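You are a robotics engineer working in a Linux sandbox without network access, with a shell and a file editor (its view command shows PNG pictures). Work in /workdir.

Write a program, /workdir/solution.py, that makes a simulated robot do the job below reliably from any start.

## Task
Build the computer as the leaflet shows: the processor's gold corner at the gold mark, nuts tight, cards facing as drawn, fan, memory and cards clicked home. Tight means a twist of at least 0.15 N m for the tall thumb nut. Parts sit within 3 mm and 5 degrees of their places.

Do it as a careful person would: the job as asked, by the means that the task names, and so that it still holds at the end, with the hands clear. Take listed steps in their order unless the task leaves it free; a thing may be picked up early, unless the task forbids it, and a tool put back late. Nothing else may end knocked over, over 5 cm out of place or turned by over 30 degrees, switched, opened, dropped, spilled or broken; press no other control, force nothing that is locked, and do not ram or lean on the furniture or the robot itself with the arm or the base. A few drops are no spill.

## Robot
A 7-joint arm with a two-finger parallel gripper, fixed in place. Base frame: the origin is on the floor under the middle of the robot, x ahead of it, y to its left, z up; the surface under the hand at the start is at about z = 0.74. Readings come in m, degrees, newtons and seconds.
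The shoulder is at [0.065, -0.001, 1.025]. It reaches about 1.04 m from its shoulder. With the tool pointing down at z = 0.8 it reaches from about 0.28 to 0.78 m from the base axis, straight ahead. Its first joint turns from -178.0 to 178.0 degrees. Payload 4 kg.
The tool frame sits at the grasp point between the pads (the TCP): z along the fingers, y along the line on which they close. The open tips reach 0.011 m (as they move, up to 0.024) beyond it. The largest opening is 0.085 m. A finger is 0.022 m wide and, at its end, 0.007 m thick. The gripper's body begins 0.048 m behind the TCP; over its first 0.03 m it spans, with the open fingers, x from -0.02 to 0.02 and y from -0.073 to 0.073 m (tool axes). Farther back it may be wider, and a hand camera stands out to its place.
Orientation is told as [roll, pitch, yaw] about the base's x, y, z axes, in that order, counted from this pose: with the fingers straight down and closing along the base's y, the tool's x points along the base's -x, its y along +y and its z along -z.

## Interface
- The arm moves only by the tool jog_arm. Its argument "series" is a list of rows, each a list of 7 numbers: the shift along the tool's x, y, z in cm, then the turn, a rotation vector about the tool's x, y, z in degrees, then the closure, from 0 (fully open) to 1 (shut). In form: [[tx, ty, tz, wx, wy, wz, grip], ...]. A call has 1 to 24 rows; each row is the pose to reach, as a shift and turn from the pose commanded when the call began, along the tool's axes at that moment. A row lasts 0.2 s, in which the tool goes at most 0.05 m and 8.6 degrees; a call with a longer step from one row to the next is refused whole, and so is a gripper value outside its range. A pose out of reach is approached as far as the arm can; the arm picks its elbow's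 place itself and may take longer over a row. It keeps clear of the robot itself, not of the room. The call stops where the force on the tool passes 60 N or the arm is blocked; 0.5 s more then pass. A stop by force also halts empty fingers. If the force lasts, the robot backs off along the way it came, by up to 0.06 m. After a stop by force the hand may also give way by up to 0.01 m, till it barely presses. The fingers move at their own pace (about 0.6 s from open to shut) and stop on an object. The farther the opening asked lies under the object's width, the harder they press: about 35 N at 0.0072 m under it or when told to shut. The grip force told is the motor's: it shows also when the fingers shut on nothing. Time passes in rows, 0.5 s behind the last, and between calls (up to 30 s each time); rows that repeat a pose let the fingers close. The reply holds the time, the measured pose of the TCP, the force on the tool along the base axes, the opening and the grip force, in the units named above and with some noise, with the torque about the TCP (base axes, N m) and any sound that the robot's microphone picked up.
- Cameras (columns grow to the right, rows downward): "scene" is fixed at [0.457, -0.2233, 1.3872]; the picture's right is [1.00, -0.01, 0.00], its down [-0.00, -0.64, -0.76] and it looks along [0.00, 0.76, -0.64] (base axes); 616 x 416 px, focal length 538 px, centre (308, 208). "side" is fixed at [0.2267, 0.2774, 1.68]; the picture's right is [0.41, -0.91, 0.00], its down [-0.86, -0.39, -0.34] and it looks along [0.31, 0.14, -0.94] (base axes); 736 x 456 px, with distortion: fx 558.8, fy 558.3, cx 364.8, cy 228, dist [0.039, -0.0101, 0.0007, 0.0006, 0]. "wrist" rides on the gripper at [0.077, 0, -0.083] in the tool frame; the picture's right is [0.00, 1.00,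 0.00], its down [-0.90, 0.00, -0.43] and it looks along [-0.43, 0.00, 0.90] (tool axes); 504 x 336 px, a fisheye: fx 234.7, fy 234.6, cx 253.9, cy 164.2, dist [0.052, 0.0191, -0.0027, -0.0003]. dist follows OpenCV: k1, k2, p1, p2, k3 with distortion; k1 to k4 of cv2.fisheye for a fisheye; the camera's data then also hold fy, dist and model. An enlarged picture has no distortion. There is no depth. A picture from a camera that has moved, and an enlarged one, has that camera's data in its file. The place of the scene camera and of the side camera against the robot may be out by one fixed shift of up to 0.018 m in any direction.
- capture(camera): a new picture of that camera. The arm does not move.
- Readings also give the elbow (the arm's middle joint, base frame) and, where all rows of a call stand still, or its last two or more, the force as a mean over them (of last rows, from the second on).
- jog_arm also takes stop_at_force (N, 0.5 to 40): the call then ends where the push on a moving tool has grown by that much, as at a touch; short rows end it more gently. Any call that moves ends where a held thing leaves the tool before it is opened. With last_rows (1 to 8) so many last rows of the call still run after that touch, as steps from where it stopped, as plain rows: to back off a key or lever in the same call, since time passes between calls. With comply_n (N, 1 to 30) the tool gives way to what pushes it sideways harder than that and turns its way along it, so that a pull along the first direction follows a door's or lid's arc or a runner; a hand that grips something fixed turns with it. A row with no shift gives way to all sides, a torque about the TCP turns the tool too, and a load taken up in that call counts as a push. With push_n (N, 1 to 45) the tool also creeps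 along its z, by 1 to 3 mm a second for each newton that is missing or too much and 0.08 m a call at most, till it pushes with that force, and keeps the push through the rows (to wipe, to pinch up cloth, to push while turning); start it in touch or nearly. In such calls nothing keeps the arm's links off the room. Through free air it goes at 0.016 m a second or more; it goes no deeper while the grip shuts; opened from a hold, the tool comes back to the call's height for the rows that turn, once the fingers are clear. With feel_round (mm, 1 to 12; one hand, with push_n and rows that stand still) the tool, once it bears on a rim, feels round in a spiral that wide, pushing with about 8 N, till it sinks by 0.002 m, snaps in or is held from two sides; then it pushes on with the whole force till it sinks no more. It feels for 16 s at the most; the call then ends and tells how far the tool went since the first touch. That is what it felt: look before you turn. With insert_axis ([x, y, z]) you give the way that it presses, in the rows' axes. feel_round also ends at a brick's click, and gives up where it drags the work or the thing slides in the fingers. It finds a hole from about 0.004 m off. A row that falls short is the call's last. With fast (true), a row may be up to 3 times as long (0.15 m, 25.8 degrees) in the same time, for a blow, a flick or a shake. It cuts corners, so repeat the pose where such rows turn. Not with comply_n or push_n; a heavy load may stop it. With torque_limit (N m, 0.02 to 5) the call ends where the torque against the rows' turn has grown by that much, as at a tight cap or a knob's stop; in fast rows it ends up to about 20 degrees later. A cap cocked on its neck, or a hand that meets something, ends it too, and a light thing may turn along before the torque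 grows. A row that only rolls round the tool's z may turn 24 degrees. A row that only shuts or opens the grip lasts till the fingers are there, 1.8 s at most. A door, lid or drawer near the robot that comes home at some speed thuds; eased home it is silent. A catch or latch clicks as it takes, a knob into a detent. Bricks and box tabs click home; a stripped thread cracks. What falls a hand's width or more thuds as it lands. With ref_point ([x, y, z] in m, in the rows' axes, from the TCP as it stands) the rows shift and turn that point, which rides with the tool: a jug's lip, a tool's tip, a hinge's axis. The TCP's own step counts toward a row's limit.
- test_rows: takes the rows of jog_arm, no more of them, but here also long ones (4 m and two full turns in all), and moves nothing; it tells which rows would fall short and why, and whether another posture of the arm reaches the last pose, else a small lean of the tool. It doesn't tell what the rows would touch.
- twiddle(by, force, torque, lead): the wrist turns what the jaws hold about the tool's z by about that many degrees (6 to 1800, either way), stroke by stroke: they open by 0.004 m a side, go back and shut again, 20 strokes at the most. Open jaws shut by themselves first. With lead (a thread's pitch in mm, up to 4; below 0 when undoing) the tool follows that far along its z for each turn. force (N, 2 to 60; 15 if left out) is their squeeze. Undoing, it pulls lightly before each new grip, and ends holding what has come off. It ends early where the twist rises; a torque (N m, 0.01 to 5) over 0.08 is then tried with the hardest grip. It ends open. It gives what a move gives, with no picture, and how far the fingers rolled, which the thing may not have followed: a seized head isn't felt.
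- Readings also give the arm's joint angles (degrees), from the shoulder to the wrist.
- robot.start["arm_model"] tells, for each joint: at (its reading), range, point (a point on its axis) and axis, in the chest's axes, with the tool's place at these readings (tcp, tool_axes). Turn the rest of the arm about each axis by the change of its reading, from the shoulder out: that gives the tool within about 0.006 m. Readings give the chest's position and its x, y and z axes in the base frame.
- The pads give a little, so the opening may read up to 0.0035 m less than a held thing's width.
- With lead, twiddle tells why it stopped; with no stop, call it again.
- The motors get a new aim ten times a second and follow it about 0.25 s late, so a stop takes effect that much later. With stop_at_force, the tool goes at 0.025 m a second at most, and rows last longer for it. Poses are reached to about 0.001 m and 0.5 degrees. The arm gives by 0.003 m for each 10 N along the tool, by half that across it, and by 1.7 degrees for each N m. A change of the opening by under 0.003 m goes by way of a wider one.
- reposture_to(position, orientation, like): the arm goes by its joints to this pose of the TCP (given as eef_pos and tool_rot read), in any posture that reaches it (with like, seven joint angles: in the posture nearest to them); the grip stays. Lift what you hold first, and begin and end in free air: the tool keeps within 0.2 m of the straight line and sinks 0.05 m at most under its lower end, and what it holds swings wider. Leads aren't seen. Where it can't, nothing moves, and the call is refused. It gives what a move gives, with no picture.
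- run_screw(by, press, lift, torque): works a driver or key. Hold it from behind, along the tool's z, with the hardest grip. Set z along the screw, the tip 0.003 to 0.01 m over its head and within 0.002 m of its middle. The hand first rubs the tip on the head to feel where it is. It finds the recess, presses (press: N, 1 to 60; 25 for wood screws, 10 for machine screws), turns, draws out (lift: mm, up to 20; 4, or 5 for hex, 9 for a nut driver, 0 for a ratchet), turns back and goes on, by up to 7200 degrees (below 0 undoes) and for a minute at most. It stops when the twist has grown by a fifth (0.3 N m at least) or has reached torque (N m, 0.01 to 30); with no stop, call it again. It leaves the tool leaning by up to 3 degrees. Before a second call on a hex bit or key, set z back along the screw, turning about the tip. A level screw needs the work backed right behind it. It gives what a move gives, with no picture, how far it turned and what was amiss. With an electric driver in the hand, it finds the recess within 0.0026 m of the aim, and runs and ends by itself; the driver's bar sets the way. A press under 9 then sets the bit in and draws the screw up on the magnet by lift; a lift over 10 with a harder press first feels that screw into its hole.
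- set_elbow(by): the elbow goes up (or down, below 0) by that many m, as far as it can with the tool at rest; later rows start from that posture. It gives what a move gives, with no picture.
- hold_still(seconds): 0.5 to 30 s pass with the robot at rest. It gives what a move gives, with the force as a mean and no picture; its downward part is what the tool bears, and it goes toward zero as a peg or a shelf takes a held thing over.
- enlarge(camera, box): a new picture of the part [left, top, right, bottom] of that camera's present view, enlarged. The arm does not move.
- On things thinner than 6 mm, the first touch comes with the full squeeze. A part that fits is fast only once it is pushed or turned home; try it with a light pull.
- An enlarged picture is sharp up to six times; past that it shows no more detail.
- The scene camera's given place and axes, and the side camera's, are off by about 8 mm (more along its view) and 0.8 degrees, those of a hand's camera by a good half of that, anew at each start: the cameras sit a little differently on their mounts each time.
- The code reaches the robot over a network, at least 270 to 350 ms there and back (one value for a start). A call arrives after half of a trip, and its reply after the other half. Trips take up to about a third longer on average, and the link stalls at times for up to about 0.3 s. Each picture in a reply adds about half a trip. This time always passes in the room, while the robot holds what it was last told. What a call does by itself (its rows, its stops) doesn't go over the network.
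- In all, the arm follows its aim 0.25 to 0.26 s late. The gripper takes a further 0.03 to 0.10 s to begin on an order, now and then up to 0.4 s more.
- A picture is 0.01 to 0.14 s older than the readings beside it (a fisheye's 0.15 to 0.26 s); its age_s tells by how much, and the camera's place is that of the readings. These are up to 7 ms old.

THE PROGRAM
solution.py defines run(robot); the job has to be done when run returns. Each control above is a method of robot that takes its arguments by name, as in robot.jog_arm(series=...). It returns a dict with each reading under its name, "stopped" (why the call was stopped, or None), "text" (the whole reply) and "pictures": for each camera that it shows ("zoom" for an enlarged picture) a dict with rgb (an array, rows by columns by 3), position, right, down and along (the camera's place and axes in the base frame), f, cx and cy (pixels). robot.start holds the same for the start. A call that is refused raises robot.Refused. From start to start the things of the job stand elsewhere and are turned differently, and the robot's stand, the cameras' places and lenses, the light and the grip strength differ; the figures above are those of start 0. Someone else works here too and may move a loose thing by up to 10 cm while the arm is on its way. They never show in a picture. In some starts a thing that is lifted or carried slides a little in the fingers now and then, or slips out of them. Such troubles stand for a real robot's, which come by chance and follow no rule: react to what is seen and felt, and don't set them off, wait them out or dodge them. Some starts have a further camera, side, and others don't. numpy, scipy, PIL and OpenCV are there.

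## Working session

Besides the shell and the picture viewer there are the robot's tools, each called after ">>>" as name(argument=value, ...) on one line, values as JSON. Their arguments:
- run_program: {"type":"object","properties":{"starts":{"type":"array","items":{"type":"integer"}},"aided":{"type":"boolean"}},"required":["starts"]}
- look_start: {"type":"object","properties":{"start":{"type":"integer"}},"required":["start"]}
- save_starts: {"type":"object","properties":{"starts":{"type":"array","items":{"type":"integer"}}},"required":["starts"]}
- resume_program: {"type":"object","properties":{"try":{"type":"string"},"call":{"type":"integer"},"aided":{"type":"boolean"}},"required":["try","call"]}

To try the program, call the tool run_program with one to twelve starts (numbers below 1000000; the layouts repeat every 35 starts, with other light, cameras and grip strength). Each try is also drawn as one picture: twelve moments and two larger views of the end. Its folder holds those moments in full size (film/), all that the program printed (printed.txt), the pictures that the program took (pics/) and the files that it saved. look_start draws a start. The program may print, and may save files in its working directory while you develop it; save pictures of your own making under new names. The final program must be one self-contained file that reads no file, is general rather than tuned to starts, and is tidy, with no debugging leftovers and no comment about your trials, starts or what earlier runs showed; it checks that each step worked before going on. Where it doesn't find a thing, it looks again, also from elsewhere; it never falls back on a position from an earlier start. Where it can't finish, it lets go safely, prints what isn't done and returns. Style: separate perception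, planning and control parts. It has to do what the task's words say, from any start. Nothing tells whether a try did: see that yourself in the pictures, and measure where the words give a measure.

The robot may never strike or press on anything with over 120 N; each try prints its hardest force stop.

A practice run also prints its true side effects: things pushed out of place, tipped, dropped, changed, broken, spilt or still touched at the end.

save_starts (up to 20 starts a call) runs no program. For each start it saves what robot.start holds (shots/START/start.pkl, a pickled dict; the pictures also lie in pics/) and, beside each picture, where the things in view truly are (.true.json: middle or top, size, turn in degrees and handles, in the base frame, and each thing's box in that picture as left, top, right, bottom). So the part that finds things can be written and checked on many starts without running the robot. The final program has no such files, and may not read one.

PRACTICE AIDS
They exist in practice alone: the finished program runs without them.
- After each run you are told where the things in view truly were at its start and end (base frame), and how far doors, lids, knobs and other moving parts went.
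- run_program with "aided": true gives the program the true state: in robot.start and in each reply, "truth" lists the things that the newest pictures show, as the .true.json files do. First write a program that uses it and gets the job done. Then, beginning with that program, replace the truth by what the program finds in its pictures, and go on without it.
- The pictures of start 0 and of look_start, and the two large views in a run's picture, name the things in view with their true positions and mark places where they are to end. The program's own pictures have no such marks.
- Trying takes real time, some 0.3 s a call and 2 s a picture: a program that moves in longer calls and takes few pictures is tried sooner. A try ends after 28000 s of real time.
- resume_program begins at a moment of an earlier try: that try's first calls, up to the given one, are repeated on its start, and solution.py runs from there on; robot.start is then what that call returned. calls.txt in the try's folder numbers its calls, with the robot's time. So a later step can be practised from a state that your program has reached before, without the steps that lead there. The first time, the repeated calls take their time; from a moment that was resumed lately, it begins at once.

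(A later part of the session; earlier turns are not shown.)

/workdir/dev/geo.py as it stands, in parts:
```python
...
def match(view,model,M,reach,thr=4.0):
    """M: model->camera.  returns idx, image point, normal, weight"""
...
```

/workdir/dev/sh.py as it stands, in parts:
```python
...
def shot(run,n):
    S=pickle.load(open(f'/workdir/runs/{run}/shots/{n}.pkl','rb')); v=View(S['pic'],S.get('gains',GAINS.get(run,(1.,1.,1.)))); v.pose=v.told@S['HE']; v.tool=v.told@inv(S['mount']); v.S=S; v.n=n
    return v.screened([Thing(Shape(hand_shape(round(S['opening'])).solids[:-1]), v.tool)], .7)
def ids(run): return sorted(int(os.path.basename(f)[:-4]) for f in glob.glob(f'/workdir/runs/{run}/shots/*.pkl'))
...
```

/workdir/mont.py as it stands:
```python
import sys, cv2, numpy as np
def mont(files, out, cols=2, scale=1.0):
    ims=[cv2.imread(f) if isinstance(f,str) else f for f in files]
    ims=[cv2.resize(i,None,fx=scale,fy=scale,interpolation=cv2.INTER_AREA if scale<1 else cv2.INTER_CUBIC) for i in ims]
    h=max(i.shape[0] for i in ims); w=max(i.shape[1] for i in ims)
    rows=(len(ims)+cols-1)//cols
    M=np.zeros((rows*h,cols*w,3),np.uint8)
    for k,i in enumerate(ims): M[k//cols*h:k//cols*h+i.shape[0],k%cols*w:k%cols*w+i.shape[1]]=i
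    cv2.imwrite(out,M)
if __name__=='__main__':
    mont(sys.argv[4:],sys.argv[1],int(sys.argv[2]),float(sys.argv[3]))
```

>>> run_program(starts=[194,195,196,197,198,199,200,201,202,203,204,205])

```text
start 194: the program ran to its end; ended at 2104 s after 582 calls; force stops 0; side effects: none; picture: runs/034_start194/film.png
truly, at the start (base frame, m): main board middle [0.416, 0.391, 0.769], turned -46.0 degrees; processor middle [0.256, 0.34, 0.764], turned -42.0 degrees; heat sink middle [0.124, 0.546, 0.762], turned -150.0 degrees; tall thumb nut middle [0.22, 0.528, 0.772], turned -46.0 degrees; tall thumb nut middle [0.313, 0.483, 0.772], turned -12.0 degrees; tall thumb nut middle [0.262, 0.603, 0.772], turned 103.0 degrees; tall thumb nut middle [0.307, 0.577, 0.772], turned 63.0 degrees; orange fan middle [0.317, 0.273, 0.758], turned -41.0 degrees; memory module middle [0.564, 0.332, 0.767], turned -46.0 degrees; memory module middle [0.59, 0.305, 0.767], turned -46.0 degrees; memory module middle [0.616, 0.279, 0.767], turned -46.0 degrees; memory module middle [0.641, 0.252, 0.767], turned -46.0 degrees; red graphics card middle [0.532, 0.23, 0.78], turned -46.0 degrees; blue flash drive middle [0.462, 0.128, 0.773], turned -46.0 degrees; yellow sound card middle [0.484, 0.195, 0.774], turned -46.0 degrees; purple radio card middle [0.401, 0.188, 0.77], turned -46.0 degrees
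truly, at the end (base frame, m): main board middle [0.416, 0.39, 0.769], turned -46.0 degrees; processor middle [0.439, 0.413, 0.774], turned -46.0 degrees; heat sink middle [0.44, 0.413, 0.793], turned 134.0 degrees; tall thumb nut middle [0.438, 0.362, 0.802], turned -74.0 degrees; tall thumb nut middle [0.388, 0.413, 0.802], turned -37.0 degrees; tall thumb nut middle [0.44, 0.464, 0.802], turned 73.0 degrees; tall thumb nut middle [0.49, 0.412, 0.802], turned 38.0 degrees; orange fan middle [0.439, 0.413, 0.812], turned -46.0 degrees; memory module middle [0.393, 0.46, 0.785], turned -46.0 degrees; memory module middle [0.376, 0.477, 0.785], turned -46.0 degrees; memory module middle [0.485, 0.366, 0.785], turned -45.0 degrees; memory module middle [0.502, 0.349, 0.785], turned -46.0 degrees; red graphics card middle [0.361, 0.384, 0.798], turned -45.0 degrees; blue flash drive middle [0.435, 0.316, 0.792], turned -46.0 degrees; yellow sound card middle [0.327, 0.374, 0.792], turned -46.0 degrees; purple radio card middle [0.409, 0.291, 0.788], turned -46.0 degrees
time 2103.2 calls 582 cpu 119
The computer is built.

start 195: the program ran to its end; ended at 2039 s after 642 calls; force stops 0; side effects: none; picture: runs/034_start195/film.png
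truly, at the start (base frame, m): main board middle [0.413, 0.407, 0.769], turned -45.0 degrees; processor middle [0.254, 0.354, 0.764], turned -41.0 degrees; heat sink middle [0.177, 0.453, 0.766], turned -48.0 degrees; tall thumb nut middle [0.29, 0.546, 0.772], turned 7.0 degrees; tall thumb nut middle [0.279, 0.466, 0.772], turned 116.0 degrees; tall thumb nut middle [0.3, 0.606, 0.772], turned -146.0 degrees; tall thumb nut middle [0.349, 0.562, 0.772], turned -143.0 degrees; orange fan middle [0.316, 0.288, 0.758], turned -40.0 degrees; memory module middle [0.562, 0.35, 0.767], turned -45.0 degrees; memory module middle [0.588, 0.324, 0.767], turned -45.0 degrees; memory module middle [0.614, 0.298, 0.767], turned -45.0 degrees; memory module middle [0.641, 0.272, 0.767], turned -45.0 degrees; red graphics card middle [0.532, 0.248, 0.78], turned -45.0 degrees; blue flash drive middle [0.463, 0.145, 0.773], turned -45.0 degrees; yellow sound card middle [0.484, 0.212, 0.774], turned -45.0 degrees; purple radio card middle [0.402, 0.204, 0.77], turned -45.0 degrees
truly, at the end (base frame, m): main board middle [0.414, 0.406, 0.769], turned -45.0 degrees; processor middle [0.436, 0.429, 0.774], turned -45.0 degrees; heat sink middle [0.436, 0.429, 0.793], turned -45.0 degrees; tall thumb nut middle [0.436, 0.378, 0.802], turned -18.0 degrees; tall thumb nut middle [0.386, 0.429, 0.802], turned 82.0 degrees; tall thumb nut middle [0.436, 0.479, 0.802], turned -176.0 degrees; tall thumb nut middle [0.487, 0.429, 0.802], turned -171.0 degrees; orange fan middle [0.436, 0.429, 0.812], turned -45.0 degrees; memory module middle [0.39, 0.475, 0.786], turned -45.0 degrees; memory module middle [0.373, 0.492, 0.786], turned -45.0 degrees; memory module middle [0.483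, 0.382, 0.786], turned -45.0 degrees; memory module middle [0.5, 0.365, 0.786], turned -45.0 degrees; red graphics card middle [0.359, 0.399, 0.798], turned -45.0 degrees; blue flash drive middle [0.434, 0.332, 0.791], turned -45.0 degrees; yellow sound card middle [0.326, 0.388, 0.792], turned -45.0 degrees; purple radio card middle [0.409, 0.307, 0.788], turned -45.0 degrees
Setback with the thumb nut: the part slipped out of the fingers.
time 2038.4 calls 642 cpu 130
The computer is built.

start 196: the program ran to its end; ended at 1872 s after 549 calls; force stops 0; side effects: none; picture: runs/034_start196/film.png
truly, at the start (base frame, m): main board middle [0.518, 0.359, 0.769], turned -47.0 degrees; processor middle [0.357, 0.311, 0.764], turned -43.0 degrees; heat sink middle [0.282, 0.413, 0.766], turned -50.0 degrees; tall thumb nut middle [0.324, 0.5, 0.772], turned -47.0 degrees; tall thumb nut middle [0.365, 0.456, 0.772], turned -47.0 degrees; tall thumb nut middle [0.375, 0.576, 0.772], turned 95.0 degrees; tall thumb nut middle [0.474, 0.516, 0.772], turned -81.0 degrees; orange fan middle [0.416, 0.243, 0.758], turned -42.0 degrees; memory module middle [0.664, 0.297, 0.767], turned -47.0 degrees; memory module middle [0.689, 0.27, 0.767], turned -47.0 degrees; memory module middle [0.715, 0.243, 0.767], turned -47.0 degrees; memory module middle [0.74, 0.216, 0.767], turned -47.0 degrees; red graphics card middle [0.631, 0.196, 0.78], turned -47.0 degrees; blue flash drive middle [0.558, 0.095, 0.773], turned -47.0 degrees; yellow sound card middle [0.581, 0.162, 0.774], turned -47.0 degrees; purple radio card middle [0.499, 0.156, 0.77], turned -47.0 degrees
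truly, at the end (base frame, m): main board middle [0.518, 0.359, 0.769], turned -47.0 degrees; processor middle [0.541, 0.38, 0.774], turned -47.0 degrees; heat sink middle [0.541, 0.381, 0.793], turned -47.0 degrees; tall thumb nut middle [0.539, 0.329, 0.802], turned -77.0 degrees; tall thumb nut middle [0.592, 0.379, 0.802], turned -74.0 degrees; tall thumb nut middle [0.543, 0.431, 0.802], turned 63.0 degrees; tall thumb nut middle [0.49, 0.382, 0.802], turned -105.0 degrees; orange fan middle [0.541, 0.381, 0.812], turned -47.0 degrees; memory module middle [0.496, 0.429, 0.786], turned -46.0 degrees; memory module middle [0.48, 0.446, 0.786], turned -47.0 degrees; memory module middle [0.587, 0.332, 0.786], turned -47.0 degrees; memory module middle [0.603, 0.315, 0.786], turned -47.0 degrees; red graphics card middle [0.462, 0.354, 0.798], turned -47.0 degrees; blue flash drive middle [0.535, 0.284, 0.791], turned -47.0 degrees; yellow sound card middle [0.429, 0.344, 0.792], turned -47.0 degrees; purple radio card middle [0.509, 0.26, 0.788], turned -47.0 degrees
time 1871.4 calls 549 cpu 117
The computer is built.

start 197: the program ran to its end; ended at 1991 s after 575 calls; force stops 0; side effects: none; picture: runs/034_start197/film.png
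truly, at the start (base frame, m): main board middle [0.413, 0.407, 0.769], turned -45.0 degrees; processor middle [0.254, 0.354, 0.764], turned -41.0 degrees; heat sink middle [0.177, 0.453, 0.766], turned -48.0 degrees; tall thumb nut middle [0.283, 0.558, 0.772], turned 122.0 degrees; tall thumb nut middle [0.258, 0.499, 0.772], turned -45.0 degrees; tall thumb nut middle [0.302, 0.605, 0.772], turned 87.0 degrees; tall thumb nut middle [0.358, 0.57, 0.772], turned 46.0 degrees; orange fan middle [0.316, 0.288, 0.758], turned -40.0 degrees; memory module middle [0.562, 0.35, 0.767], turned -45.0 degrees; memory module middle [0.588, 0.324, 0.767], turned -45.0 degrees; memory module middle [0.614, 0.298, 0.767], turned -45.0 degrees; memory module middle [0.641, 0.272, 0.767], turned -45.0 degrees; red graphics card middle [0.532, 0.248, 0.78], turned -45.0 degrees; blue flash drive middle [0.463, 0.145, 0.773], turned -45.0 degrees; yellow sound card middle [0.484, 0.212, 0.774], turned -45.0 degrees; purple radio card middle [0.402, 0.204, 0.77], turned -45.0 degrees
truly, at the end (base frame, m): main board middle [0.414, 0.406, 0.769], turned -45.0 degrees; processor middle [0.436, 0.43, 0.774], turned -45.0 degrees; heat sink middle [0.437, 0.429, 0.793], turned -45.0 degrees; tall thumb nut middle [0.436, 0.378, 0.802], turned 93.0 degrees; tall thumb nut middle [0.487, 0.429, 0.802], turned -69.0 degrees; tall thumb nut middle [0.436, 0.48, 0.802], turned 67.0 degrees; tall thumb nut middle [0.385, 0.429, 0.802], turned 19.0 degrees; orange fan middle [0.437, 0.429, 0.812], turned -45.0 degrees; memory module middle [0.39, 0.476, 0.786], turned -45.0 degrees; memory module middle [0.373, 0.493, 0.785], turned -45.0 degrees; memory module middle [0.483, 0.382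, 0.786], turned -45.0 degrees; memory module middle [0.5, 0.366, 0.785], turned -45.0 degrees; red graphics card middle [0.359, 0.399, 0.798], turned -45.0 degrees; blue flash drive middle [0.434, 0.333, 0.791], turned -45.0 degrees; yellow sound card middle [0.325, 0.389, 0.792], turned -45.0 degrees; purple radio card middle [0.408, 0.307, 0.788], turned -45.0 degrees
time 1989.9 calls 575 cpu 120
The computer is built.

start 198: the program ran to its end; ended at 2624 s after 818 calls; force stops 0; side effects: none; picture: runs/034_start198/film.png
truly, at the start (base frame, m): main board middle [0.555, 0.336, 0.769], turned -45.0 degrees; processor middle [0.396, 0.283, 0.764], turned -41.0 degrees; heat sink middle [0.33, 0.582, 0.761], turned -159.0 degrees; tall thumb nut middle [0.36, 0.48, 0.772], turned 171.0 degrees; tall thumb nut middle [0.4, 0.428, 0.772], turned -45.0 degrees; tall thumb nut middle [0.433, 0.493, 0.772], turned 73.0 degrees; tall thumb nut middle [0.512, 0.52, 0.772], turned 132.0 degrees; orange fan middle [0.457, 0.217, 0.758], turned -40.0 degrees; memory module middle [0.704, 0.279, 0.767], turned -45.0 degrees; memory module middle [0.73, 0.253, 0.767], turned -45.0 degrees; memory module middle [0.756, 0.227, 0.767], turned -45.0 degrees; memory module middle [0.782, 0.201, 0.767], turned -45.0 degrees; red graphics card middle [0.674, 0.177, 0.78], turned -45.0 degrees; blue flash drive middle [0.605, 0.074, 0.773], turned -45.0 degrees; yellow sound card middle [0.625, 0.141, 0.774], turned -45.0 degrees; purple radio card middle [0.543, 0.133, 0.77], turned -45.0 degrees
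truly, at the end (base frame, m): main board middle [0.555, 0.336, 0.769], turned -45.0 degrees; processor middle [0.578, 0.359, 0.774], turned -45.0 degrees; heat sink middle [0.577, 0.358, 0.793], turned 136.0 degrees; tall thumb nut middle [0.577, 0.41, 0.802], turned 147.0 degrees; tall thumb nut middle [0.527, 0.359, 0.802], turned -69.0 degrees; tall thumb nut middle [0.578, 0.308, 0.802], turned 44.0 degrees; tall thumb nut middle [0.628, 0.359, 0.802], turned 109.0 degrees; orange fan middle [0.577, 0.358, 0.812], turned -45.0 degrees; memory module middle [0.531, 0.405, 0.785], turned -45.0 degrees; memory module middle [0.514, 0.422, 0.786], turned -45.0 degrees; memory module middle [0.624, 0.312, 0.786], turned -45.0 degrees; memory module middle [0.641, 0.295, 0.785], turned -45.0 degrees; red graphics card middle [0.5, 0.329, 0.798], turned -45.0 degrees; blue flash drive middle [0.575, 0.262, 0.791], turned -45.0 degrees; yellow sound card middle [0.466, 0.318, 0.792], turned -45.0 degrees; purple radio card middle [0.55, 0.237, 0.788], turned -45.0 degrees
Setback with the yellow sound card: the part slipped out of the fingers.
Setback with the yellow sound card: the yellow sound card does not go into its place.
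time 2623.2 calls 818 cpu 149
The computer is built.

start 199: the program ran to its end; ended at 2413 s after 756 calls; force stops 0; side effects: none; picture: runs/034_start199/film.png
truly, at the start (base frame, m): main board middle [0.524, 0.354, 0.769], turned -45.0 degrees; processor middle [0.365, 0.3, 0.764], turned -41.0 degrees; heat sink middle [0.287, 0.399, 0.766], turned -48.0 degrees; tall thumb nut middle [0.237, 0.542, 0.761], turned 147.0 degrees; tall thumb nut middle [0.383, 0.427, 0.772], turned 78.0 degrees; tall thumb nut middle [0.331, 0.545, 0.772], turned 74.0 degrees; tall thumb nut middle [0.452, 0.558, 0.772], turned -162.0 degrees; orange fan middle [0.427, 0.235, 0.758], turned -40.0 degrees; memory module middle [0.673, 0.298, 0.767], turned -45.0 degrees; memory module middle [0.699, 0.272, 0.767], turned -45.0 degrees; memory module middle [0.725, 0.245, 0.767], turned -45.0 degrees; memory module middle [0.752, 0.219, 0.767], turned -45.0 degrees; red graphics card middle [0.643, 0.195, 0.78], turned -45.0 degrees; blue flash drive middle [0.575, 0.092, 0.773], turned -45.0 degrees; yellow sound card middle [0.595, 0.159, 0.774], turned -45.0 degrees; purple radio card middle [0.513, 0.151, 0.77], turned -45.0 degrees
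truly, at the end (base frame, m): main board middle [0.524, 0.354, 0.769], turned -45.0 degrees; processor middle [0.546, 0.376, 0.774], turned -45.0 degrees; heat sink middle [0.546, 0.376, 0.793], turned -44.0 degrees; tall thumb nut middle [0.546, 0.427, 0.802], turned 157.0 degrees; tall thumb nut middle [0.495, 0.376, 0.802], turned 52.0 degrees; tall thumb nut middle [0.546, 0.325, 0.802], turned 45.0 degrees; tall thumb nut middle [0.597, 0.376, 0.802], turned 175.0 degrees; orange fan middle [0.546, 0.376, 0.812], turned -45.0 degrees; memory module middle [0.5, 0.423, 0.786], turned -45.0 degrees; memory module middle [0.483, 0.44, 0.786], turned -45.0 degrees; memory module middle [0.593, 0.33, 0.786], turned -45.0 degrees; memory module middle [0.61, 0.313, 0.785], turned -45.0 degrees; red graphics card middle [0.469, 0.346, 0.798], turned -45.0 degrees; blue flash drive middle [0.544, 0.28, 0.791], turned -45.0 degrees; yellow sound card middle [0.435, 0.336, 0.792], turned -45.0 degrees; purple radio card middle [0.518, 0.255, 0.788], turned -45.0 degrees
Setback with the processor: the part slipped out of the fingers.
Setback with the processor: the part slipped out of the fingers.
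Setback with the memory module: the part slipped out of the fingers.
time 2412.8 calls 756 cpu 146
The computer is built.

start 200: the program ran to its end; ended at 1883 s after 557 calls; force stops 0; side effects: none; picture: runs/034_start200/film.png
truly, at the start (base frame, m): main board middle [0.405, 0.328, 0.769], turned -45.0 degrees; processor middle [0.247, 0.274, 0.764], turned -41.0 degrees; heat sink middle [0.119, 0.506, 0.761], turned -73.0 degrees; tall thumb nut middle [0.235, 0.506, 0.772], turned 2.0 degrees; tall thumb nut middle [0.303, 0.419, 0.772], turned 40.0 degrees; tall thumb nut middle [0.285, 0.52, 0.772], turned -121.0 degrees; tall thumb nut middle [0.348, 0.515, 0.772], turned 121.0 degrees; orange fan middle [0.308, 0.209, 0.758], turned -40.0 degrees; memory module middle [0.554, 0.272, 0.767], turned -45.0 degrees; memory module middle [0.58, 0.246, 0.767], turned -45.0 degrees; memory module middle [0.607, 0.22, 0.767], turned -45.0 degrees; memory module middle [0.633, 0.194, 0.767], turned -45.0 degrees; red graphics card middle [0.525, 0.17, 0.78], turned -45.0 degrees; blue flash drive middle [0.456, 0.067, 0.773], turned -45.0 degrees; yellow sound card middle [0.477, 0.134, 0.774], turned -45.0 degrees; purple radio card middle [0.395, 0.125, 0.77], turned -45.0 degrees
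truly, at the end (base frame, m): main board middle [0.405, 0.328, 0.769], turned -45.0 degrees; processor middle [0.428, 0.351, 0.774], turned -45.0 degrees; heat sink middle [0.429, 0.35, 0.793], turned -44.0 degrees; tall thumb nut middle [0.428, 0.401, 0.802], turned -24.0 degrees; tall thumb nut middle [0.377, 0.35, 0.802], turned 8.0 degrees; tall thumb nut middle [0.428, 0.3, 0.802], turned -155.0 degrees; tall thumb nut middle [0.479, 0.351, 0.802], turned 93.0 degrees; orange fan middle [0.429, 0.35, 0.812], turned -45.0 degrees; memory module middle [0.381, 0.397, 0.786], turned -44.0 degrees; memory module middle [0.364, 0.414, 0.786], turned -45.0 degrees; memory module middle [0.475, 0.304, 0.786], turned -45.0 degrees; memory module middle [0.492, 0.288, 0.786], turned -44.0 degrees; red graphics card middle [0.35, 0.321, 0.798], turned -45.0 degrees; blue flash drive middle [0.426, 0.254, 0.791], turned -45.0 degrees; yellow sound card middle [0.317, 0.309, 0.792], turned -44.0 degrees; purple radio card middle [0.401, 0.229, 0.788], turned -44.0 degrees
time 1882.5 calls 557 cpu 120
The computer is built.

start 201: the program ran to its end; ended at 2931 s after 992 calls; force stops 0; side effects: none; picture: runs/034_start201/film.png
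truly, at the start (base frame, m): main board middle [0.444, 0.352, 0.769], turned -46.0 degrees; processor middle [0.284, 0.303, 0.764], turned -42.0 degrees; heat sink middle [0.208, 0.404, 0.766], turned -49.0 degrees; tall thumb nut middle [0.28, 0.497, 0.772], turned 61.0 degrees; tall thumb nut middle [0.323, 0.446, 0.772], turned -46.0 degrees; tall thumb nut middle [0.212, 0.65, 0.749], turned 2.0 degrees; tall thumb nut middle [0.36, 0.516, 0.772], turned -10.0 degrees; orange fan middle [0.344, 0.236, 0.758], turned -41.0 degrees; memory module middle [0.591, 0.292, 0.767], turned -46.0 degrees; memory module middle [0.617, 0.266, 0.767], turned -46.0 degrees; memory module middle [0.642, 0.239, 0.767], turned -46.0 degrees; memory module middle [0.668, 0.212, 0.767], turned -46.0 degrees; red graphics card middle [0.559, 0.191, 0.78], turned -46.0 degrees; blue flash drive middle [0.487, 0.09, 0.773], turned -46.0 degrees; yellow sound card middle [0.509, 0.156, 0.774], turned -46.0 degrees; purple radio card middle [0.427, 0.15, 0.77], turned -46.0 degrees
truly, at the end (base frame, m): main board middle [0.444, 0.352, 0.769], turned -46.0 degrees; processor middle [0.467, 0.374, 0.774], turned -46.0 degrees; heat sink middle [0.467, 0.373, 0.793], turned -46.0 degrees; tall thumb nut middle [0.466, 0.323, 0.802], turned 36.0 degrees; tall thumb nut middle [0.416, 0.375, 0.802], turned -73.0 degrees; tall thumb nut middle [0.468, 0.425, 0.802], turned -117.0 degrees; tall thumb nut middle [0.518, 0.373, 0.802], turned -34.0 degrees; orange fan middle [0.467, 0.373, 0.812], turned -46.0 degrees; memory module middle [0.422, 0.422, 0.786], turned -46.0 degrees; memory module middle [0.405, 0.439, 0.785], turned -46.0 degrees; memory module middle [0.513,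 0.326, 0.786], turned -47.0 degrees; memory module middle [0.529, 0.309, 0.785], turned -46.0 degrees; red graphics card middle [0.389, 0.346, 0.798], turned -46.0 degrees; blue flash drive middle [0.462, 0.277, 0.791], turned -47.0 degrees; yellow sound card middle [0.355, 0.336, 0.792], turned -46.0 degrees; purple radio card middle [0.436, 0.253, 0.788], turned -46.0 degrees
Setback with the blue flash drive: the blue flash drive does not show in its place.
Setback with the blue flash drive: the arm stopped on its way (stopped in row 4: the force on the tool changed by as much as was asked).
Setback with the blue flash drive: the arm stopped on its way (stopped in row 6: the force on the tool changed by as much as was asked).
Setback with the blue flash drive: the part slipped out of the fingers.
Setback with the yellow sound card: the part slipped out of the fingers.
time 2930.4 calls 992 cpu 190
The computer is built.

start 202: the program ran to its end; ended at 2250 s after 693 calls; force stops 0; side effects: none; picture: runs/034_start202/film.png
truly, at the start (base frame, m): main board middle [0.484, 0.477, 0.769], turned -45.0 degrees; processor middle [0.325, 0.424, 0.764], turned -41.0 degrees; heat sink middle [0.247, 0.523, 0.766], turned -48.0 degrees; tall thumb nut middle [0.294, 0.678, 0.772], turned -45.0 degrees; tall thumb nut middle [0.329, 0.569, 0.772], turned -45.0 degrees; tall thumb nut middle [0.356, 0.699, 0.772], turned 36.0 degrees; tall thumb nut middle [0.408, 0.625, 0.772], turned 29.0 degrees; orange fan middle [0.387, 0.359, 0.758], turned -40.0 degrees; memory module middle [0.633, 0.421, 0.767], turned -45.0 degrees; memory module middle [0.659, 0.395, 0.767], turned -45.0 degrees; memory module middle [0.685, 0.369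, 0.767], turned -45.0 degrees; memory module middle [0.711, 0.343, 0.767], turned -45.0 degrees; red graphics card middle [0.603, 0.319, 0.78], turned -45.0 degrees; blue flash drive middle [0.534, 0.216, 0.773], turned -45.0 degrees; yellow sound card middle [0.554, 0.283, 0.774], turned -45.0 degrees; purple radio card middle [0.472, 0.275, 0.77], turned -45.0 degrees
truly, at the end (base frame, m): main board middle [0.484, 0.478, 0.769], turned -45.0 degrees; processor middle [0.506, 0.501, 0.774], turned -45.0 degrees; heat sink middle [0.505, 0.5, 0.793], turned -45.0 degrees; tall thumb nut middle [0.506, 0.551, 0.802], turned -69.0 degrees; tall thumb nut middle [0.557, 0.5, 0.802], turned -71.0 degrees; tall thumb nut middle [0.506, 0.449, 0.802], turned -4.0 degrees; tall thumb nut middle [0.455, 0.5, 0.802], turned 10.0 degrees; orange fan middle [0.505, 0.5, 0.812], turned -45.0 degrees; memory module middle [0.46, 0.547, 0.786], turned -45.0 degrees; memory module middle [0.443, 0.564, 0.785], turned -45.0 degrees; memory module middle [0.553, 0.454, 0.786], turned -45.0 degrees; memory module middle [0.57, 0.437, 0.785], turned -45.0 degrees; red graphics card middle [0.429, 0.471, 0.798], turned -45.0 degrees; blue flash drive middle [0.504, 0.404, 0.792], turned -45.0 degrees; yellow sound card middle [0.396, 0.46, 0.792], turned -45.0 degrees; purple radio card middle [0.478, 0.378, 0.788], turned -45.0 degrees
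Setback with the red graphics card: the part slipped out of the fingers.
time 2249.1 calls 693 cpu 132
The computer is built.

start 203: the program ran to its end; ended at 1950 s after 602 calls; force stops 0; side effects: none; picture: runs/034_start203/film.png
truly, at the start (base frame, m): main board middle [0.413, 0.407, 0.769], turned -45.0 degrees; processor middle [0.254, 0.354, 0.764], turned -41.0 degrees; heat sink middle [0.196, 0.639, 0.761], turned -137.0 degrees; tall thumb nut middle [0.282, 0.596, 0.772], turned -155.0 degrees; tall thumb nut middle [0.258, 0.499, 0.772], turned -45.0 degrees; tall thumb nut middle [0.328, 0.634, 0.772], turned -118.0 degrees; tall thumb nut middle [0.386, 0.587, 0.772], turned -151.0 degrees; orange fan middle [0.316, 0.288, 0.758], turned -40.0 degrees; memory module middle [0.562, 0.35, 0.767], turned -45.0 degrees; memory module middle [0.588, 0.324, 0.767], turned -45.0 degrees; memory module middle [0.614, 0.298, 0.767], turned -45.0 degrees; memory module middle [0.641, 0.272, 0.767], turned -45.0 degrees; red graphics card middle [0.532, 0.248, 0.78], turned -45.0 degrees; blue flash drive middle [0.463, 0.145, 0.773], turned -45.0 degrees; yellow sound card middle [0.484, 0.212, 0.774], turned -45.0 degrees; purple radio card middle [0.402, 0.204, 0.77], turned -45.0 degrees
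truly, at the end (base frame, m): main board middle [0.413, 0.406, 0.769], turned -45.0 degrees; processor middle [0.436, 0.429, 0.774], turned -45.0 degrees; heat sink middle [0.436, 0.428, 0.793], turned 135.0 degrees; tall thumb nut middle [0.435, 0.378, 0.802], turned -175.0 degrees; tall thumb nut middle [0.385, 0.429, 0.802], turned -69.0 degrees; tall thumb nut middle [0.436, 0.479, 0.802], turned -151.0 degrees; tall thumb nut middle [0.486, 0.428, 0.802], turned -174.0 degrees; orange fan middle [0.436, 0.428, 0.812], turned -45.0 degrees; memory module middle [0.389, 0.475, 0.786], turned -45.0 degrees; memory module middle [0.372, 0.493, 0.785], turned -45.0 degrees; memory module middle [0.482, 0.382, 0.787], turned -45.0 degrees; memory module middle [0.499, 0.365, 0.787], turned -45.0 degrees; red graphics card middle [0.358, 0.399, 0.798], turned -45.0 degrees; blue flash drive middle [0.433, 0.332, 0.791], turned -45.0 degrees; yellow sound card middle [0.324, 0.389, 0.792], turned -45.0 degrees; purple radio card middle [0.407, 0.307, 0.788], turned -45.0 degrees
time 1949.7 calls 602 cpu 117
The computer is built.

start 204: the program ran to its end; ended at 2344 s after 646 calls; force stops 0; side effects: none; picture: runs/034_start204/film.png
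truly, at the start (base frame, m): main board middle [0.449, 0.301, 0.769], turned -45.0 degrees; processor middle [0.29, 0.248, 0.764], turned -41.0 degrees; heat sink middle [0.212, 0.347, 0.766], turned -48.0 degrees; tall thumb nut middle [0.185, 0.513, 0.761], turned 127.0 degrees; tall thumb nut middle [0.312, 0.427, 0.772], turned 49.0 degrees; tall thumb nut middle [0.33, 0.564, 0.772], turned -31.0 degrees; tall thumb nut middle [0.383, 0.485, 0.772], turned 172.0 degrees; orange fan middle [0.351, 0.182, 0.758], turned -40.0 degrees; memory module middle [0.597, 0.244, 0.767], turned -45.0 degrees; memory module middle [0.624, 0.218, 0.767], turned -45.0 degrees; memory module middle [0.65, 0.192, 0.767], turned -45.0 degrees; memory module middle [0.676, 0.166, 0.767], turned -45.0 degrees; red graphics card middle [0.567, 0.142, 0.78], turned -45.0 degrees; blue flash drive middle [0.498, 0.039, 0.773], turned -45.0 degrees; yellow sound card middle [0.519, 0.106, 0.774], turned -45.0 degrees; purple radio card middle [0.437, 0.098, 0.77], turned -45.0 degrees
truly, at the end (base frame, m): main board middle [0.449, 0.3, 0.769], turned -45.0 degrees; processor middle [0.472, 0.323, 0.774], turned -45.0 degrees; heat sink middle [0.472, 0.323, 0.793], turned -45.0 degrees; tall thumb nut middle [0.472, 0.374, 0.802], turned -129.0 degrees; tall thumb nut middle [0.421, 0.323, 0.802], turned 26.0 degrees; tall thumb nut middle [0.472, 0.272, 0.802], turned -55.0 degrees; tall thumb nut middle [0.523, 0.323, 0.802], turned 151.0 degrees; orange fan middle [0.471, 0.323, 0.812], turned -45.0 degrees; memory module middle [0.425, 0.37, 0.787], turned -45.0 degrees; memory module middle [0.408, 0.387, 0.786], turned -45.0 degrees; memory module middle [0.519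, 0.277, 0.786], turned -45.0 degrees; memory module middle [0.536, 0.26, 0.785], turned -45.0 degrees; red graphics card middle [0.394, 0.293, 0.8], turned -45.0 degrees; blue flash drive middle [0.469, 0.227, 0.792], turned -45.0 degrees; yellow sound card middle [0.36, 0.283, 0.792], turned -45.0 degrees; purple radio card middle [0.444, 0.201, 0.788], turned -45.0 degrees
time 2342.9 calls 646 cpu 170
The computer is built.

start 205: the program ran to its end; ended at 2128 s after 647 calls; force stops 0; side effects: none; picture: runs/034_start205/film.png
truly, at the start (base frame, m): main board middle [0.374, 0.437, 0.769], turned -44.0 degrees; processor middle [0.216, 0.381, 0.764], turned -40.0 degrees; heat sink middle [0.136, 0.478, 0.766], turned -47.0 degrees; tall thumb nut middle [0.173, 0.567, 0.772], turned -44.0 degrees; tall thumb nut middle [0.232, 0.522, 0.772], turned 75.0 degrees; tall thumb nut middle [0.25, 0.688, 0.772], turned 110.0 degrees; tall thumb nut middle [0.261, 0.589, 0.772], turned 3.0 degrees; orange fan middle [0.279, 0.316, 0.758], turned -39.0 degrees; memory module middle [0.524, 0.383, 0.767], turned -44.0 degrees; memory module middle [0.55, 0.357, 0.767], turned -44.0 degrees; memory module middle [0.577, 0.332, 0.767], turned -44.0 degrees; memory module middle [0.604, 0.306, 0.767], turned -44.0 degrees; red graphics card middle [0.496, 0.28, 0.78], turned -44.0 degrees; blue flash drive middle [0.429, 0.176, 0.773], turned -44.0 degrees; yellow sound card middle [0.448, 0.244, 0.774], turned -44.0 degrees; purple radio card middle [0.366, 0.234, 0.77], turned -44.0 degrees
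truly, at the end (base frame, m): main board middle [0.374, 0.436, 0.769], turned -44.0 degrees; processor middle [0.396, 0.459, 0.774], turned -43.0 degrees; heat sink middle [0.396, 0.46, 0.793], turned -44.0 degrees; tall thumb nut middle [0.397, 0.409, 0.802], turned -73.0 degrees; tall thumb nut middle [0.345, 0.458, 0.802], turned 47.0 degrees; tall thumb nut middle [0.395, 0.51, 0.802], turned 83.0 degrees; tall thumb nut middle [0.447, 0.461, 0.802], turned -23.0 degrees; orange fan middle [0.396, 0.46, 0.812], turned -44.0 degrees; memory module middle [0.348, 0.505, 0.786], turned -44.0 degrees; memory module middle [0.331, 0.522, 0.786], turned -44.0 degrees; memory module middle [0.443, 0.414, 0.787], turned -44.0 degrees; memory module middle [0.461, 0.397, 0.785], turned -44.0 degrees; red graphics card middle [0.319, 0.428, 0.798], turned -44.0 degrees; blue flash drive middle [0.395, 0.363, 0.791], turned -43.0 degrees; yellow sound card middle [0.285, 0.417, 0.792], turned -43.0 degrees; purple radio card middle [0.37, 0.337, 0.788], turned -44.0 degrees
Setback with the processor: the part slipped out of the fingers.
time 2127.7 calls 647 cpu 139
The computer is built.
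```

```bash
cd /workdir; ls runs/034_start204; for s in 203 204 205; do echo "=== $s"; awk '/== memory/{p=1} p' runs/034_start$s/log.txt | grep -E "==|heard|pressed|confirm|tap|touch|SETBACK" | head -48 | cut -c1-150; done
```

```text
calls.txt
film
film.png
log.txt
pics
printed.txt
shots
solution.py
=== 203
[322 1362s] == memory module
[340 1405s] tap [0 0] [-0.1  0.   4.7 -0.3  0.2  0.2] [-1.2  0.6  0.9]
[341 1409s]   heard snap
[341 1409s] pressed [-0.9 -2.  21.4]
[355 1434s] confirm memory module [ 0.3 -0.1 -0.1] 1.36 0.70
[355 1434s] == memory module
[373 1478s] tap [0 0] [-0.8  0.2  4.3  0.3  0.   0. ] [0.2 0.6 0. ]
[374 1483s] pressed [-1.6 -2.7 22.3]
[386 1505s] touch [ 0.7  0.3 -1.2  0.   0.3  0. ]
[387 1510s]   heard snap
[387 1510s] pressed [-1.7 -1.7 35.6]
[402 1536s] confirm memory module [-0.3 -0.  -0.1] 0.49 0.77
[402 1536s] == memory module
[420 1577s] tap [0 0] [ 1.2 -0.1  4.5  0.  -0.1  0.1] [0.5 0.2 0.8]
[421 1582s]   heard snap
[421 1582s] pressed [-2.4 -2.1 22.2]
[438 1611s] confirm memory module [-0.   0.3  0.9] 1.50 0.79
[438 1611s] == memory module
[456 1653s] tap [0 0] [ 0.9 -0.6  4.7  0.  -0.   0.2] [0.7 0.6 1.2]
[457 1657s]   heard snap
[457 1657s] pressed [-1.8 -2.3 22.6]
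[471 1682s] confirm memory module [0.1 0.1 1.2] 1.70 0.82
[471 1682s] == red graphics card
[489 1723s] tap [0 0] [ 0.2  0.   4.6 -0.1 -0.  -0.1] [-0.7  1.1  0.7]
[490 1727s]   heard snap
[490 1727s] pressed [-2.1 -2.2 23.9]
[504 1750s] confirm red graphics card [ 0.3  0.2 -0.2] 0.32 0.85
[504 1750s] == blue flash drive
[522 1791s] tap [0 0] [ 0.2 -0.3  4.9  0.  -0.1  0.1] [0.9 0.6 1. ]
[523 1795s]   heard snap
[523 1795s] pressed [-1.5 -1.6 24.6]
[537 1818s] confirm blue flash drive [ 0.3 -0.  -1.4] 0.62 0.82
[537 1818s] == yellow sound card
[555 1858s] tap [0 0] [-0.9  0.1  4.3  0.1  0.   0. ] [-0.7  0.7  0.2]
[556 1862s]   heard snap
[556 1862s] pressed [-1.  -2.6 24.4]
[569 1884s] confirm yellow sound card [-0.2 -0.  -0.1] 0.74 0.75
[569 1884s] == purple radio card
[587 1923s] tap [0 0] [ 0.  -0.3  4.8  0.1 -0.  -0.1] [0.2 0.6 0.7]
[588 1927s]   heard snap
[588 1927s] pressed [-1.8 -1.9 24.8]
[602 1950s] confirm purple radio card [ 0.2  0.4 -0.6] 0.56 0.67
=== 204
[370 1732s] == memory module
[388 1776s] tap [0 0] [-0.4 -0.4  4.2  0.1  0.  -0.1] [0.1 0.2 0.6]
[389 1781s] pressed [-1.6 -1.4 16.5]
[390 1782s]   heard snap
[403 1807s] confirm memory module [ 0.1 -0.   1.1] 1.14 0.79
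[403 1807s] == memory module
[421 1854s] tap [0 0] [ 1.1 -0.5  4.7  0.   0.1 -0. ] [-0.4  0.6  0.1]
[422 1858s]   heard snap
[422 1858s] pressed [-1.4 -1.1 16.6]
[437 1886s] confirm memory module [-0.3 -0.1  0. ] 0.54 0.74
[437 1886s] == memory module
[455 1930s] tap [0 0] [ 0.6  0.1  4.7  0.2 -0.2 -0.1] [0.  0.3 0.9]
[456 1934s] pressed [-1.9 -0.8 16.9]
[465 1953s] touch [ 0.1 -0.6 -1.8  0.   0.   0. ]
[466 1958s]   heard snap
[466 1958s] pressed [-1.6 -1.5 36.2]
[479 1982s] confirm memory module [ 0.2 -0.1 -0.4] 0.36 0.73
[479 1982s] == memory module
[497 2024s] tap [0 0] [ 0.2 -0.2  4.5  0.1 -0.2 -0. ] [-1.1  1.5 -0.7]
[498 2028s] pressed [-2.4 -0.8 16.2]
[499 2030s]   heard snap
[512 2054s] confirm memory module [-0.2 -0.2 -0.2] 0.88 0.76
[512 2054s] == red graphics card
[530 2099s] tap [0 0] [ 0.3 -0.3  7.7 -0.1  0.  -0.1] [ 0.8 -0.2 -0.4]
[531 2103s] pressed [-1.6 -1.8 20.1]
[545 2128s] confirm red graphics card [ 0.2 -0.2  1.5] 2.56 0.88
[545 2128s] == blue flash drive
[563 2171s] tap [0 0] [-0.1  0.1  4.7 -0.1 -0.   0.2] [-0.8 -0.1 -1.4]
[564 2175s]   heard snap
[564 2175s] pressed [-2.3 -1.9 21.3]
[580 2203s] confirm blue flash drive [ 0.2  0.1 -0.2] 0.68 0.74
[580 2203s] == yellow sound card
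[598 2245s] tap [0 0] [-1.  -0.4  4.8  0.2 -0.  -0. ] [0.2 0.2 0. ]
[599 2250s]   heard snap
[599 2250s] pressed [-1.3 -1.9 23.4]
[613 2274s] confirm yellow sound card [-0.4  0.1  0.1] 0.53 0.70
[613 2274s] == purple radio card
[631 2314s] tap [0 0] [-0.1 -0.1  6.6 -0.2  0.1 -0.3] [-1.5 -1.6  0.3]
[632 2319s]   heard snap
[632 2319s] pressed [-2.5 -2.  22.6]
[646 2343s] confirm purple radio card [-0.   0.2  0. ] 0.58 0.65
=== 205
[299 1362s] == memory module
[317 1407s] tap [0 0] [ 0.9 -0.3  4.7 -0.3  0.  -0.2] [ 0.6 -0.4  1.5]
[318 1412s] pressed [-1.3 -2.8 19.4]
[328 1432s] touch [-0.4 -0.1 -1.8 -0.  -0.  -0. ]
[329 1436s]   heard snap
[329 1436s] pressed [-0.6 -2.2 35.4]
[344 1463s] confirm memory module [0.2 0.1 0.4] 1.17 0.68
[344 1463s] == memory module
[362 1510s] tap [0 0] [ 0.6 -0.4  4.6 -0.  -0.2 -0. ] [ 1.1  0.4 -1. ]
[363 1514s]   heard snap
[363 1514s] pressed [-0.2 -2.2 19.2]
[378 1541s] confirm memory module [ 0.3 -0.   0.1] 0.46 0.68
[378 1541s] == memory module
[396 1584s] tap [0 0] [-0.3  0.2  4.7  0.1  0.1  0.1] [0.3 1.  1.7]
[397 1589s]   heard snap
[397 1589s] pressed [-1.8 -2.  19.7]
[411 1614s] confirm memory module [0.  0.1 1.3] 1.85 0.78
[411 1614s] == memory module
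[429 1658s] tap [0 0] [ 0.1  0.2  4.5 -0.1  0.  -0.1] [0.9 0.  0.3]
[430 1662s] pressed [-1.4 -2.1 20.1]
[442 1686s] touch [ 0.6 -0.1 -1.  -0.1  0.4  0.1]
[443 1690s]   heard snap
[443 1690s] pressed [-1.  -1.8 35.8]
[456 1714s] confirm memory module [ 0.4 -0.2  0.8] 1.74 0.76
[456 1714s] == red graphics card
[475 1762s] tap [0 0] [ 0.1  0.3  4.6  0.   0.  -0.1] [-0.5 -0.5  0.4]
[476 1766s]   heard snap
[476 1766s] pressed [-1.4 -2.4 23.8]
[491 1792s] confirm red graphics card [ 0.3  0.1 -0.4] 0.21 0.86
[491 1792s] == blue flash drive
[510 1838s] tap [0 0] [-0.2  0.1  4.9 -0.1 -0.1  0.2] [-0.6  0.2 -1.1]
[511 1843s]   heard snap
[511 1843s] pressed [-1.6 -1.9 24.5]
[526 1868s] confirm blue flash drive [-0.4  0.4 -0.3] 0.72 0.78
[526 1868s] == yellow sound card
[545 1914s] tap [0 0] [ 0.4  0.7  4.8 -0.   0.   0.2] [0.7 0.4 0.4]
[546 1919s]   heard snap
[546 1919s] pressed [-0.6 -2.3 24.4]
[559 1942s] confirm yellow sound card [-0.2 -0.1 -0.5] 0.70 0.72
[559 1942s] == purple radio card
[578 1987s] tap [0 0] [ 0.4  0.   4.6 -0.  -0.1 -0.2] [-0.5  0.6  0.7]
[579 1992s]   heard snap
[579 1992s] pressed [-2.1 -2.1 24.8]
[593 2015s] confirm purple radio card [ 0.1  0.1 -0.3] 0.24 0.63
[593 2015s] == fan
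[599 2028s] confirm fan [-0.4  0.  -1.1] 1.81 0.71
[599 2028s] == memory module
[605 2040s] confirm memory module [ 0.2 -0.1 -0.2] 0.68 0.64
```

```bash
cd /workdir; awk '/== blue/{p=1} /== yellow/{p=0} p' runs/034_start201/log.txt | grep -v "  ease" | cut -c1-170 | head -120
```

```text
[517 1826s] == blue flash drive
[523 1839s] measure blue flash drive 0.66 [-0.5  1.8 -1.1] 6.57 0.37
[523 1839s] plan 0 lean 6.57 0.00 to [ 66.4 -38.1] 0.00 area 442.00
[526 1846s] hover [ 0.3 -0.   0. ] 0.50 0.81
[528 1853s] grip [-0.5  0.7 -0.5 -0.1  0.   0.2] [-0.4  1.2 -0.6 -0.2  0.1  0.2] 8.20 23.90 [-0.7 -0.5 -0.1]
[533 1862s] board [ 0.6 -0.   0. ] 0.94
[535 1870s] tap [0 0] [ 0.7 -0.   2.8 -0.2 -0.2  0.2] [0.1 0.1 1.6]
[536 1874s] pressed [-2.9 -0.  24.9]
[544 1891s] tap [2.5 0. ] [ 1.7 -0.1  1.   0.   0.1 -0.3] [ 0.2 -0.3  0. ]
[545 1896s] pressed [-2.7 -0.1 25. ]
[555 1916s] tap [-2.5  0. ] [-3.1  0.2 -0.9 -0.1  0.1 -0.1] [ 0.5 -1.2  0.6]
[556 1920s] pressed [-2.3 -1.1 25.6]
[565 1938s] tap [0 2] [ 0.1  2.9  2.3 -0.   0.   0. ] [-0.1  0.4  0.8]
[566 1943s] pressed [-0.1 -1.3 23.4]
[575 1964s] tap [ 0 -2] [ 0.  -1.7 -2.8  0.4  0.   0.1] [-0.6  0.5  0.2]
[576 1969s] pressed [-2.  -0.2 24.9]
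[590 1993s] board [-0.3 -0.5 -0.1] 0.91
[590 1993s] confirm blue flash drive [ 2.4 -2.5  0.4] 6.52 0.80
[590 1993s] SETBACK the blue flash drive does not show in its place
[597 2007s] board [-0.4  0.3  0.1] 0.95
[603 2018s] measure blue flash drive 0.81 [-0.2  0.4  0.6] 5.95 20.50
[603 2018s] plan 0 lean 5.95 0.00 to [ 66.3 -38.4] 0.00 area 442.00
[607 2029s] hover [0.6 0.3 0. ] 0.89 0.82
[609 2036s] grip [0.1 0.4 0.3 0.1 0.2 0.3] [-0.2 -0.   0.1  0.2 -0.3  0.2] 7.90 23.60 [0.1 0.9 0.4]
[610 2037s] SETBACK the arm stopped on its way (stopped in row 4: the force on the tool changed by as much as was asked)
[619 2055s] board [ 0.2 -0.4 -0.2] 0.97
[625 2067s] measure blue flash drive 0.81 [ 0.1  0.1 -1. ] 5.32 19.88
[625 2067s] plan 0 lean 4.00 5.00 to [ 66.4 -39. ] 0.00 area 443.50
[628 2073s] hover [0.5 0.  0. ] 0.88 0.86
[630 2079s] grip [ 1.  -0.2  1.1  0.1  0.1  0. ] [ 1.1 -0.5  0.9  0.1  0.1  0. ] 8.10 23.80 [-0.2  0.   0.3]
[631 2081s] SETBACK the arm stopped on its way (stopped in row 6: the force on the tool changed by as much as was asked)
[639 2097s] tap [0 0] [ 0.1  0.4  3.4  0.2 -0.2 -0.4] [-0.2  0.   0.8]
[648 2115s] board [0.  0.3 0.2] 0.92
[654 2126s] measure blue flash drive 0.62 [-13.9 -12.2 -17.8] 83.76 5.47
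[660 2139s] measure blue flash drive 0.56 [-0.   0.1  0.1] 83.96 5.55
[660 2139s] plan 1 lean 28.96 55.00 to [145.1  65. ] 0.00 area 81.50
[663 2149s] hover [ 0.2  0.  -0.4] 0.95 0.69
[665 2154s] grip [-0.7 -0.3 -0.1  0.1 -0.3  0.2] [-0.1 -0.9 -0.5 -0.1  0.3  0.1] 28.10 23.80 [ 0.2 -0.1  0.7]
[671 2170s] tap [0 0] [ 2.2 -0.7  3.2  0.7  3.   0.1] [ 1.  -0.4  0.7]
[672 2175s] pressed [ 0.5 -1.2 10.6]
[675 2179s] guided [ 2.6  0.5  0.2 -1.   1.1  0.1]
[684 2197s] measure blue flash drive 0.77 [-1.5 -1.2 -0.8] 0.10 0.73
[684 2197s] plan 0 lean 5.00 5.00 to [ 66.5 -38.5] 0.00 area 443.50
[687 2205s] hover [ 0.7 -0.2  0. ] 0.63 0.85
[689 2211s] grip [ 0.2 -0.4  0.7 -0.1  0.2 -0. ] [ 0.1 -0.3  0.8 -0.1  0.2 -0. ] 7.80 23.40 [ 0.3 -0.3  0.2]
[692 2217s]   stopped jog_arm stopped in row 7: the held thing left the tool; the commanded pose is now the measured one
[692 2217s] SETBACK the part slipped out of the fingers
[700 2236s] board [-0.1  0.2 -0. ] 0.97
[706 2248s] seek blue flash drive [118.3  52.3] 0.65 58.61
[712 2261s] measure blue flash drive 0.72 [ 0.1 -0.1 -0.7] 58.85 -9.48
[712 2261s] plan 1 lean 1.15 60.00 to [256.2  64.9] 0.00 area 104.00
[716 2279s] hover [ 0.  -0.1 -0.3] 0.94 0.51
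[718 2284s] grip [-0.  -0.4 -1.   0.1 -0.2 -0.2] [-0.2 -0.4 -1.2 -0.   0.3 -0.1] 27.80 23.60 [ 0.2 -0.1  0.1]
[725 2306s] tap [0 0] [-0.2 -0.3 -0.6 -0.1 -0.  -0.3] [0.7 0.8 1.5]
[734 2325s] measure blue flash drive 0.74 [-0.3 -0.5 -1. ] 0.49 0.52
[734 2325s] plan 0 lean 0.00 0.00 to [ 66.5 -38.3] 0.00 area 442.00
[737 2332s] hover [-0.2 -0.3 -0. ] 0.89 0.87
[739 2339s] grip [ 0.  -0.4 -0.5  0.1  0.1 -0.2] [-0.1 -0.4 -0.2  0.1  0.1 -0.2] 8.20 23.60 [-0.3  0.1  0. ]
[744 2348s] board [ 0.4 -0.2  0. ] 0.86
[746 2356s] tap [0 0] [-0.6 -0.   3.3  0.3  0.2 -0.1] [0.8 1.4 1.3]
[747 2360s]   heard snap
[747 2360s] pressed [-1.9 -0.6 24.6]
[760 2383s] board [ 0.2  0.4 -0.3] 0.88
[760 2383s] confirm blue flash drive [ 0.1  0.  -1. ] 0.09 0.71
[974 2893s] == blue flash drive
[980 2905s] board [ 0.2 -0.1  0. ] 0.83
[980 2905s] confirm blue flash drive [ 0.2  0.1 -0.3] 0.30 0.71
```

```bash
cd /workdir; cat > dev/clicks.py <<'EOF'
import glob,re,sys,collections
tot=collections.Counter()
for f in sorted(glob.glob('/workdir/runs/0[23]*_start*/log.txt')):
    run=f.split('/')[-2]
    if int(run[:3])<int(sys.argv[1]): continue
    snap=None; kind=None; ev=[]
    L=open(f).read().splitlines()
    for i,l in enumerate(L):
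        t=l.split('] ',1)[-1]
        if t.startswith('plan'): snap=False; ev=[]
        if 'heard' in t and 'snap' in t: snap=True
        if re.match('tap|pressed|touch',t): ev.append(t[:60])
        m=re.match(r'confirm (fan|memory|red|blue|yellow|purple)',t)
        if m and snap is not None:
            ok=not any('SETBACK' in x for x in L[i+1:i+2])
            tot[m[1],snap,ok]+=1
            if not snap and ok: print(run,l,'|',ev[-4:])
            snap=None
print(sorted(tot.items()))
EOF
python dev/clicks.py 25; sed -n '526,536p' runs/034_start204/calls.txt | cut -c1-400; awk '/== red/{p=1} /== blue/{p=0} p' runs/034_start204/log.txt
```

```text
028_start143 [916 3047s] confirm memory module [ 0.1 -0.6  1.8] 1.20 0.78 | ['tap [0 0] [ 0.6 -0.4  8.6  0.4  0.2 -0.3] [1.3 0.2 1.5]', 'pressed [-1.3 -2.5 26.3]']
028_start156 [674 2333s] confirm memory module [-0.1 -0.2  1.1] 2.33 0.78 | ['tap [0 0] [-0.1 -0.6  4.7  0.1 -0.  -0.2] [ 0.9 -0.2  0.7]', 'pressed [-1.4 -2.5 26.8]']
028_start156 [710 2414s] confirm memory module [-0.   0.   1.3] 1.16 0.82 | ['tap [0 0] [ 0.9  0.2  4.8  0.   0.  -0.1] [-1.1  1.3 -0.4]', 'pressed [-2.2 -2.  26.5]']
028_start163 [352 1486s] confirm memory module [-0.   0.   1.4] 2.23 0.81 | ['tap [0 0] [ 1.1 -0.2  4.5  0.  -0.2  0. ] [0.2 1.5 0.4]', 'pressed [-2.5 -1.6 26.5]']
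030_start143 [210 494s] confirm red graphics card [ -0.5   7.4 -28. ] 18.57 -0.05 | ['tap [5 0] [ 4.8 -0.2  4.8  0.  -0.3  0.1] [0.3 0.  0.5]', 'pressed [-1.8  0.7  7.3]', 'touch [-0.6 -0.5  3.   0.   0.   0. ]', 'pressed [-1.3 -1.9 19.6]']
030_start156 [86 213s] confirm purple radio card [ -1.9   4.7 -22.5] 8.85 0.37 | ['tap [0 0] [-0.2  0.2  4.7 -0.1 -0.1 -0. ] [ 0.2  0.8 -0.7]', 'pressed [-1.3 -0.3  8.3]', 'touch [-0.6  0.4 -1.6  0.   0.   0. ]', 'pressed [ 2.1  3.1 28.2]']
034_start204 [545 2128s] confirm red graphics card [ 0.2 -0.2  1.5] 2.56 0.88 | ['tap [0 0] [ 0.3 -0.3  7.7 -0.1  0.  -0.1] [ 0.8 -0.2 -0.4]', 'pressed [-1.6 -1.8 20.1]']
[(('blue', False, False), 1), (('blue', True, True), 37), (('fan', False, False), 4), (('fan', True, True), 37), (('memory', False, False), 1), (('memory', False, True), 4), (('memory', True, True), 157), (('purple', False, True), 1), (('purple', True, True), 36), (('red', False, True), 2), (('red', True, True), 37), (('yellow', False, False), 3), (('yellow', True, False), 2), (('yellow', True, True), 38)]
526 2091.1 s jog_arm
527 2093.1 s jog_arm
528 2093.5 s enlarge
529 2095.9 s jog_arm
530 2098.8 s jog_arm
531 2103.3 s jog_arm
532 2104.7 s jog_arm
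533 2106.2 s jog_arm
534 2107.8 s jog_arm
535 2109.3 s jog_arm
536 2111.0 s jog_arm
[512 2054s] == red graphics card
[518 2067s] measure red graphics card 0.77 [-0.1 -0.3 -0.1] 0.12 1.41
[518 2067s] plan 0 lean 0.00 0.00 to [-33.4 -38. ] 0.00 area 472.50
[521 2077s] hover [-0.2 -0.1 -0. ] 0.99 0.90
[523 2084s] grip [-0.  -0.1 -0.6 -0.1  0.  -0.1] [-0.4 -0.3 -1.2 -0.1  0.  -0.1] 12.50 21.60 [-0.1 -0.7  0.3]
[528 2093s] board [-0.1  0.1  0. ] 0.99
[530 2099s] tap [0 0] [ 0.3 -0.3  7.7 -0.1  0.  -0.1] [ 0.8 -0.2 -0.4]
[531 2103s] pressed [-1.6 -1.8 20.1]
[532 2105s]   ease [4.2 3.1 5. ]
[533 2106s]   ease [1.6 2.6 2. ]
[534 2108s]   ease [2.6 0.8 2.2]
[535 2109s]   ease [1.4 0.9 0.2]
[545 2128s] board [ 0.1  0.  -0.1] 0.95
[545 2128s] confirm red graphics card [ 0.2 -0.2  1.5] 2.56 0.88
```

```bash
cd /workdir/dev; cat > v1.py <<'EOF'
from sh import *
run='034_start204'
I=[n for n in ids(run) if 520<n<548]; print(I)
ims=[]
for n in I:
    v=shot(run,n); ims.append(cv2.resize(v.rgb[...,::-1],(480,480)))
while len(ims)%3: ims.append(ims[0]*0)
cv2.imwrite('/workdir/v/a.png',np.vstack([np.hstack(ims[i:i+3]) for i in range(0,len(ims),3)]))
EOF
python v1.py
```

```text
[521, 528, 541, 543, 545, 547]
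```

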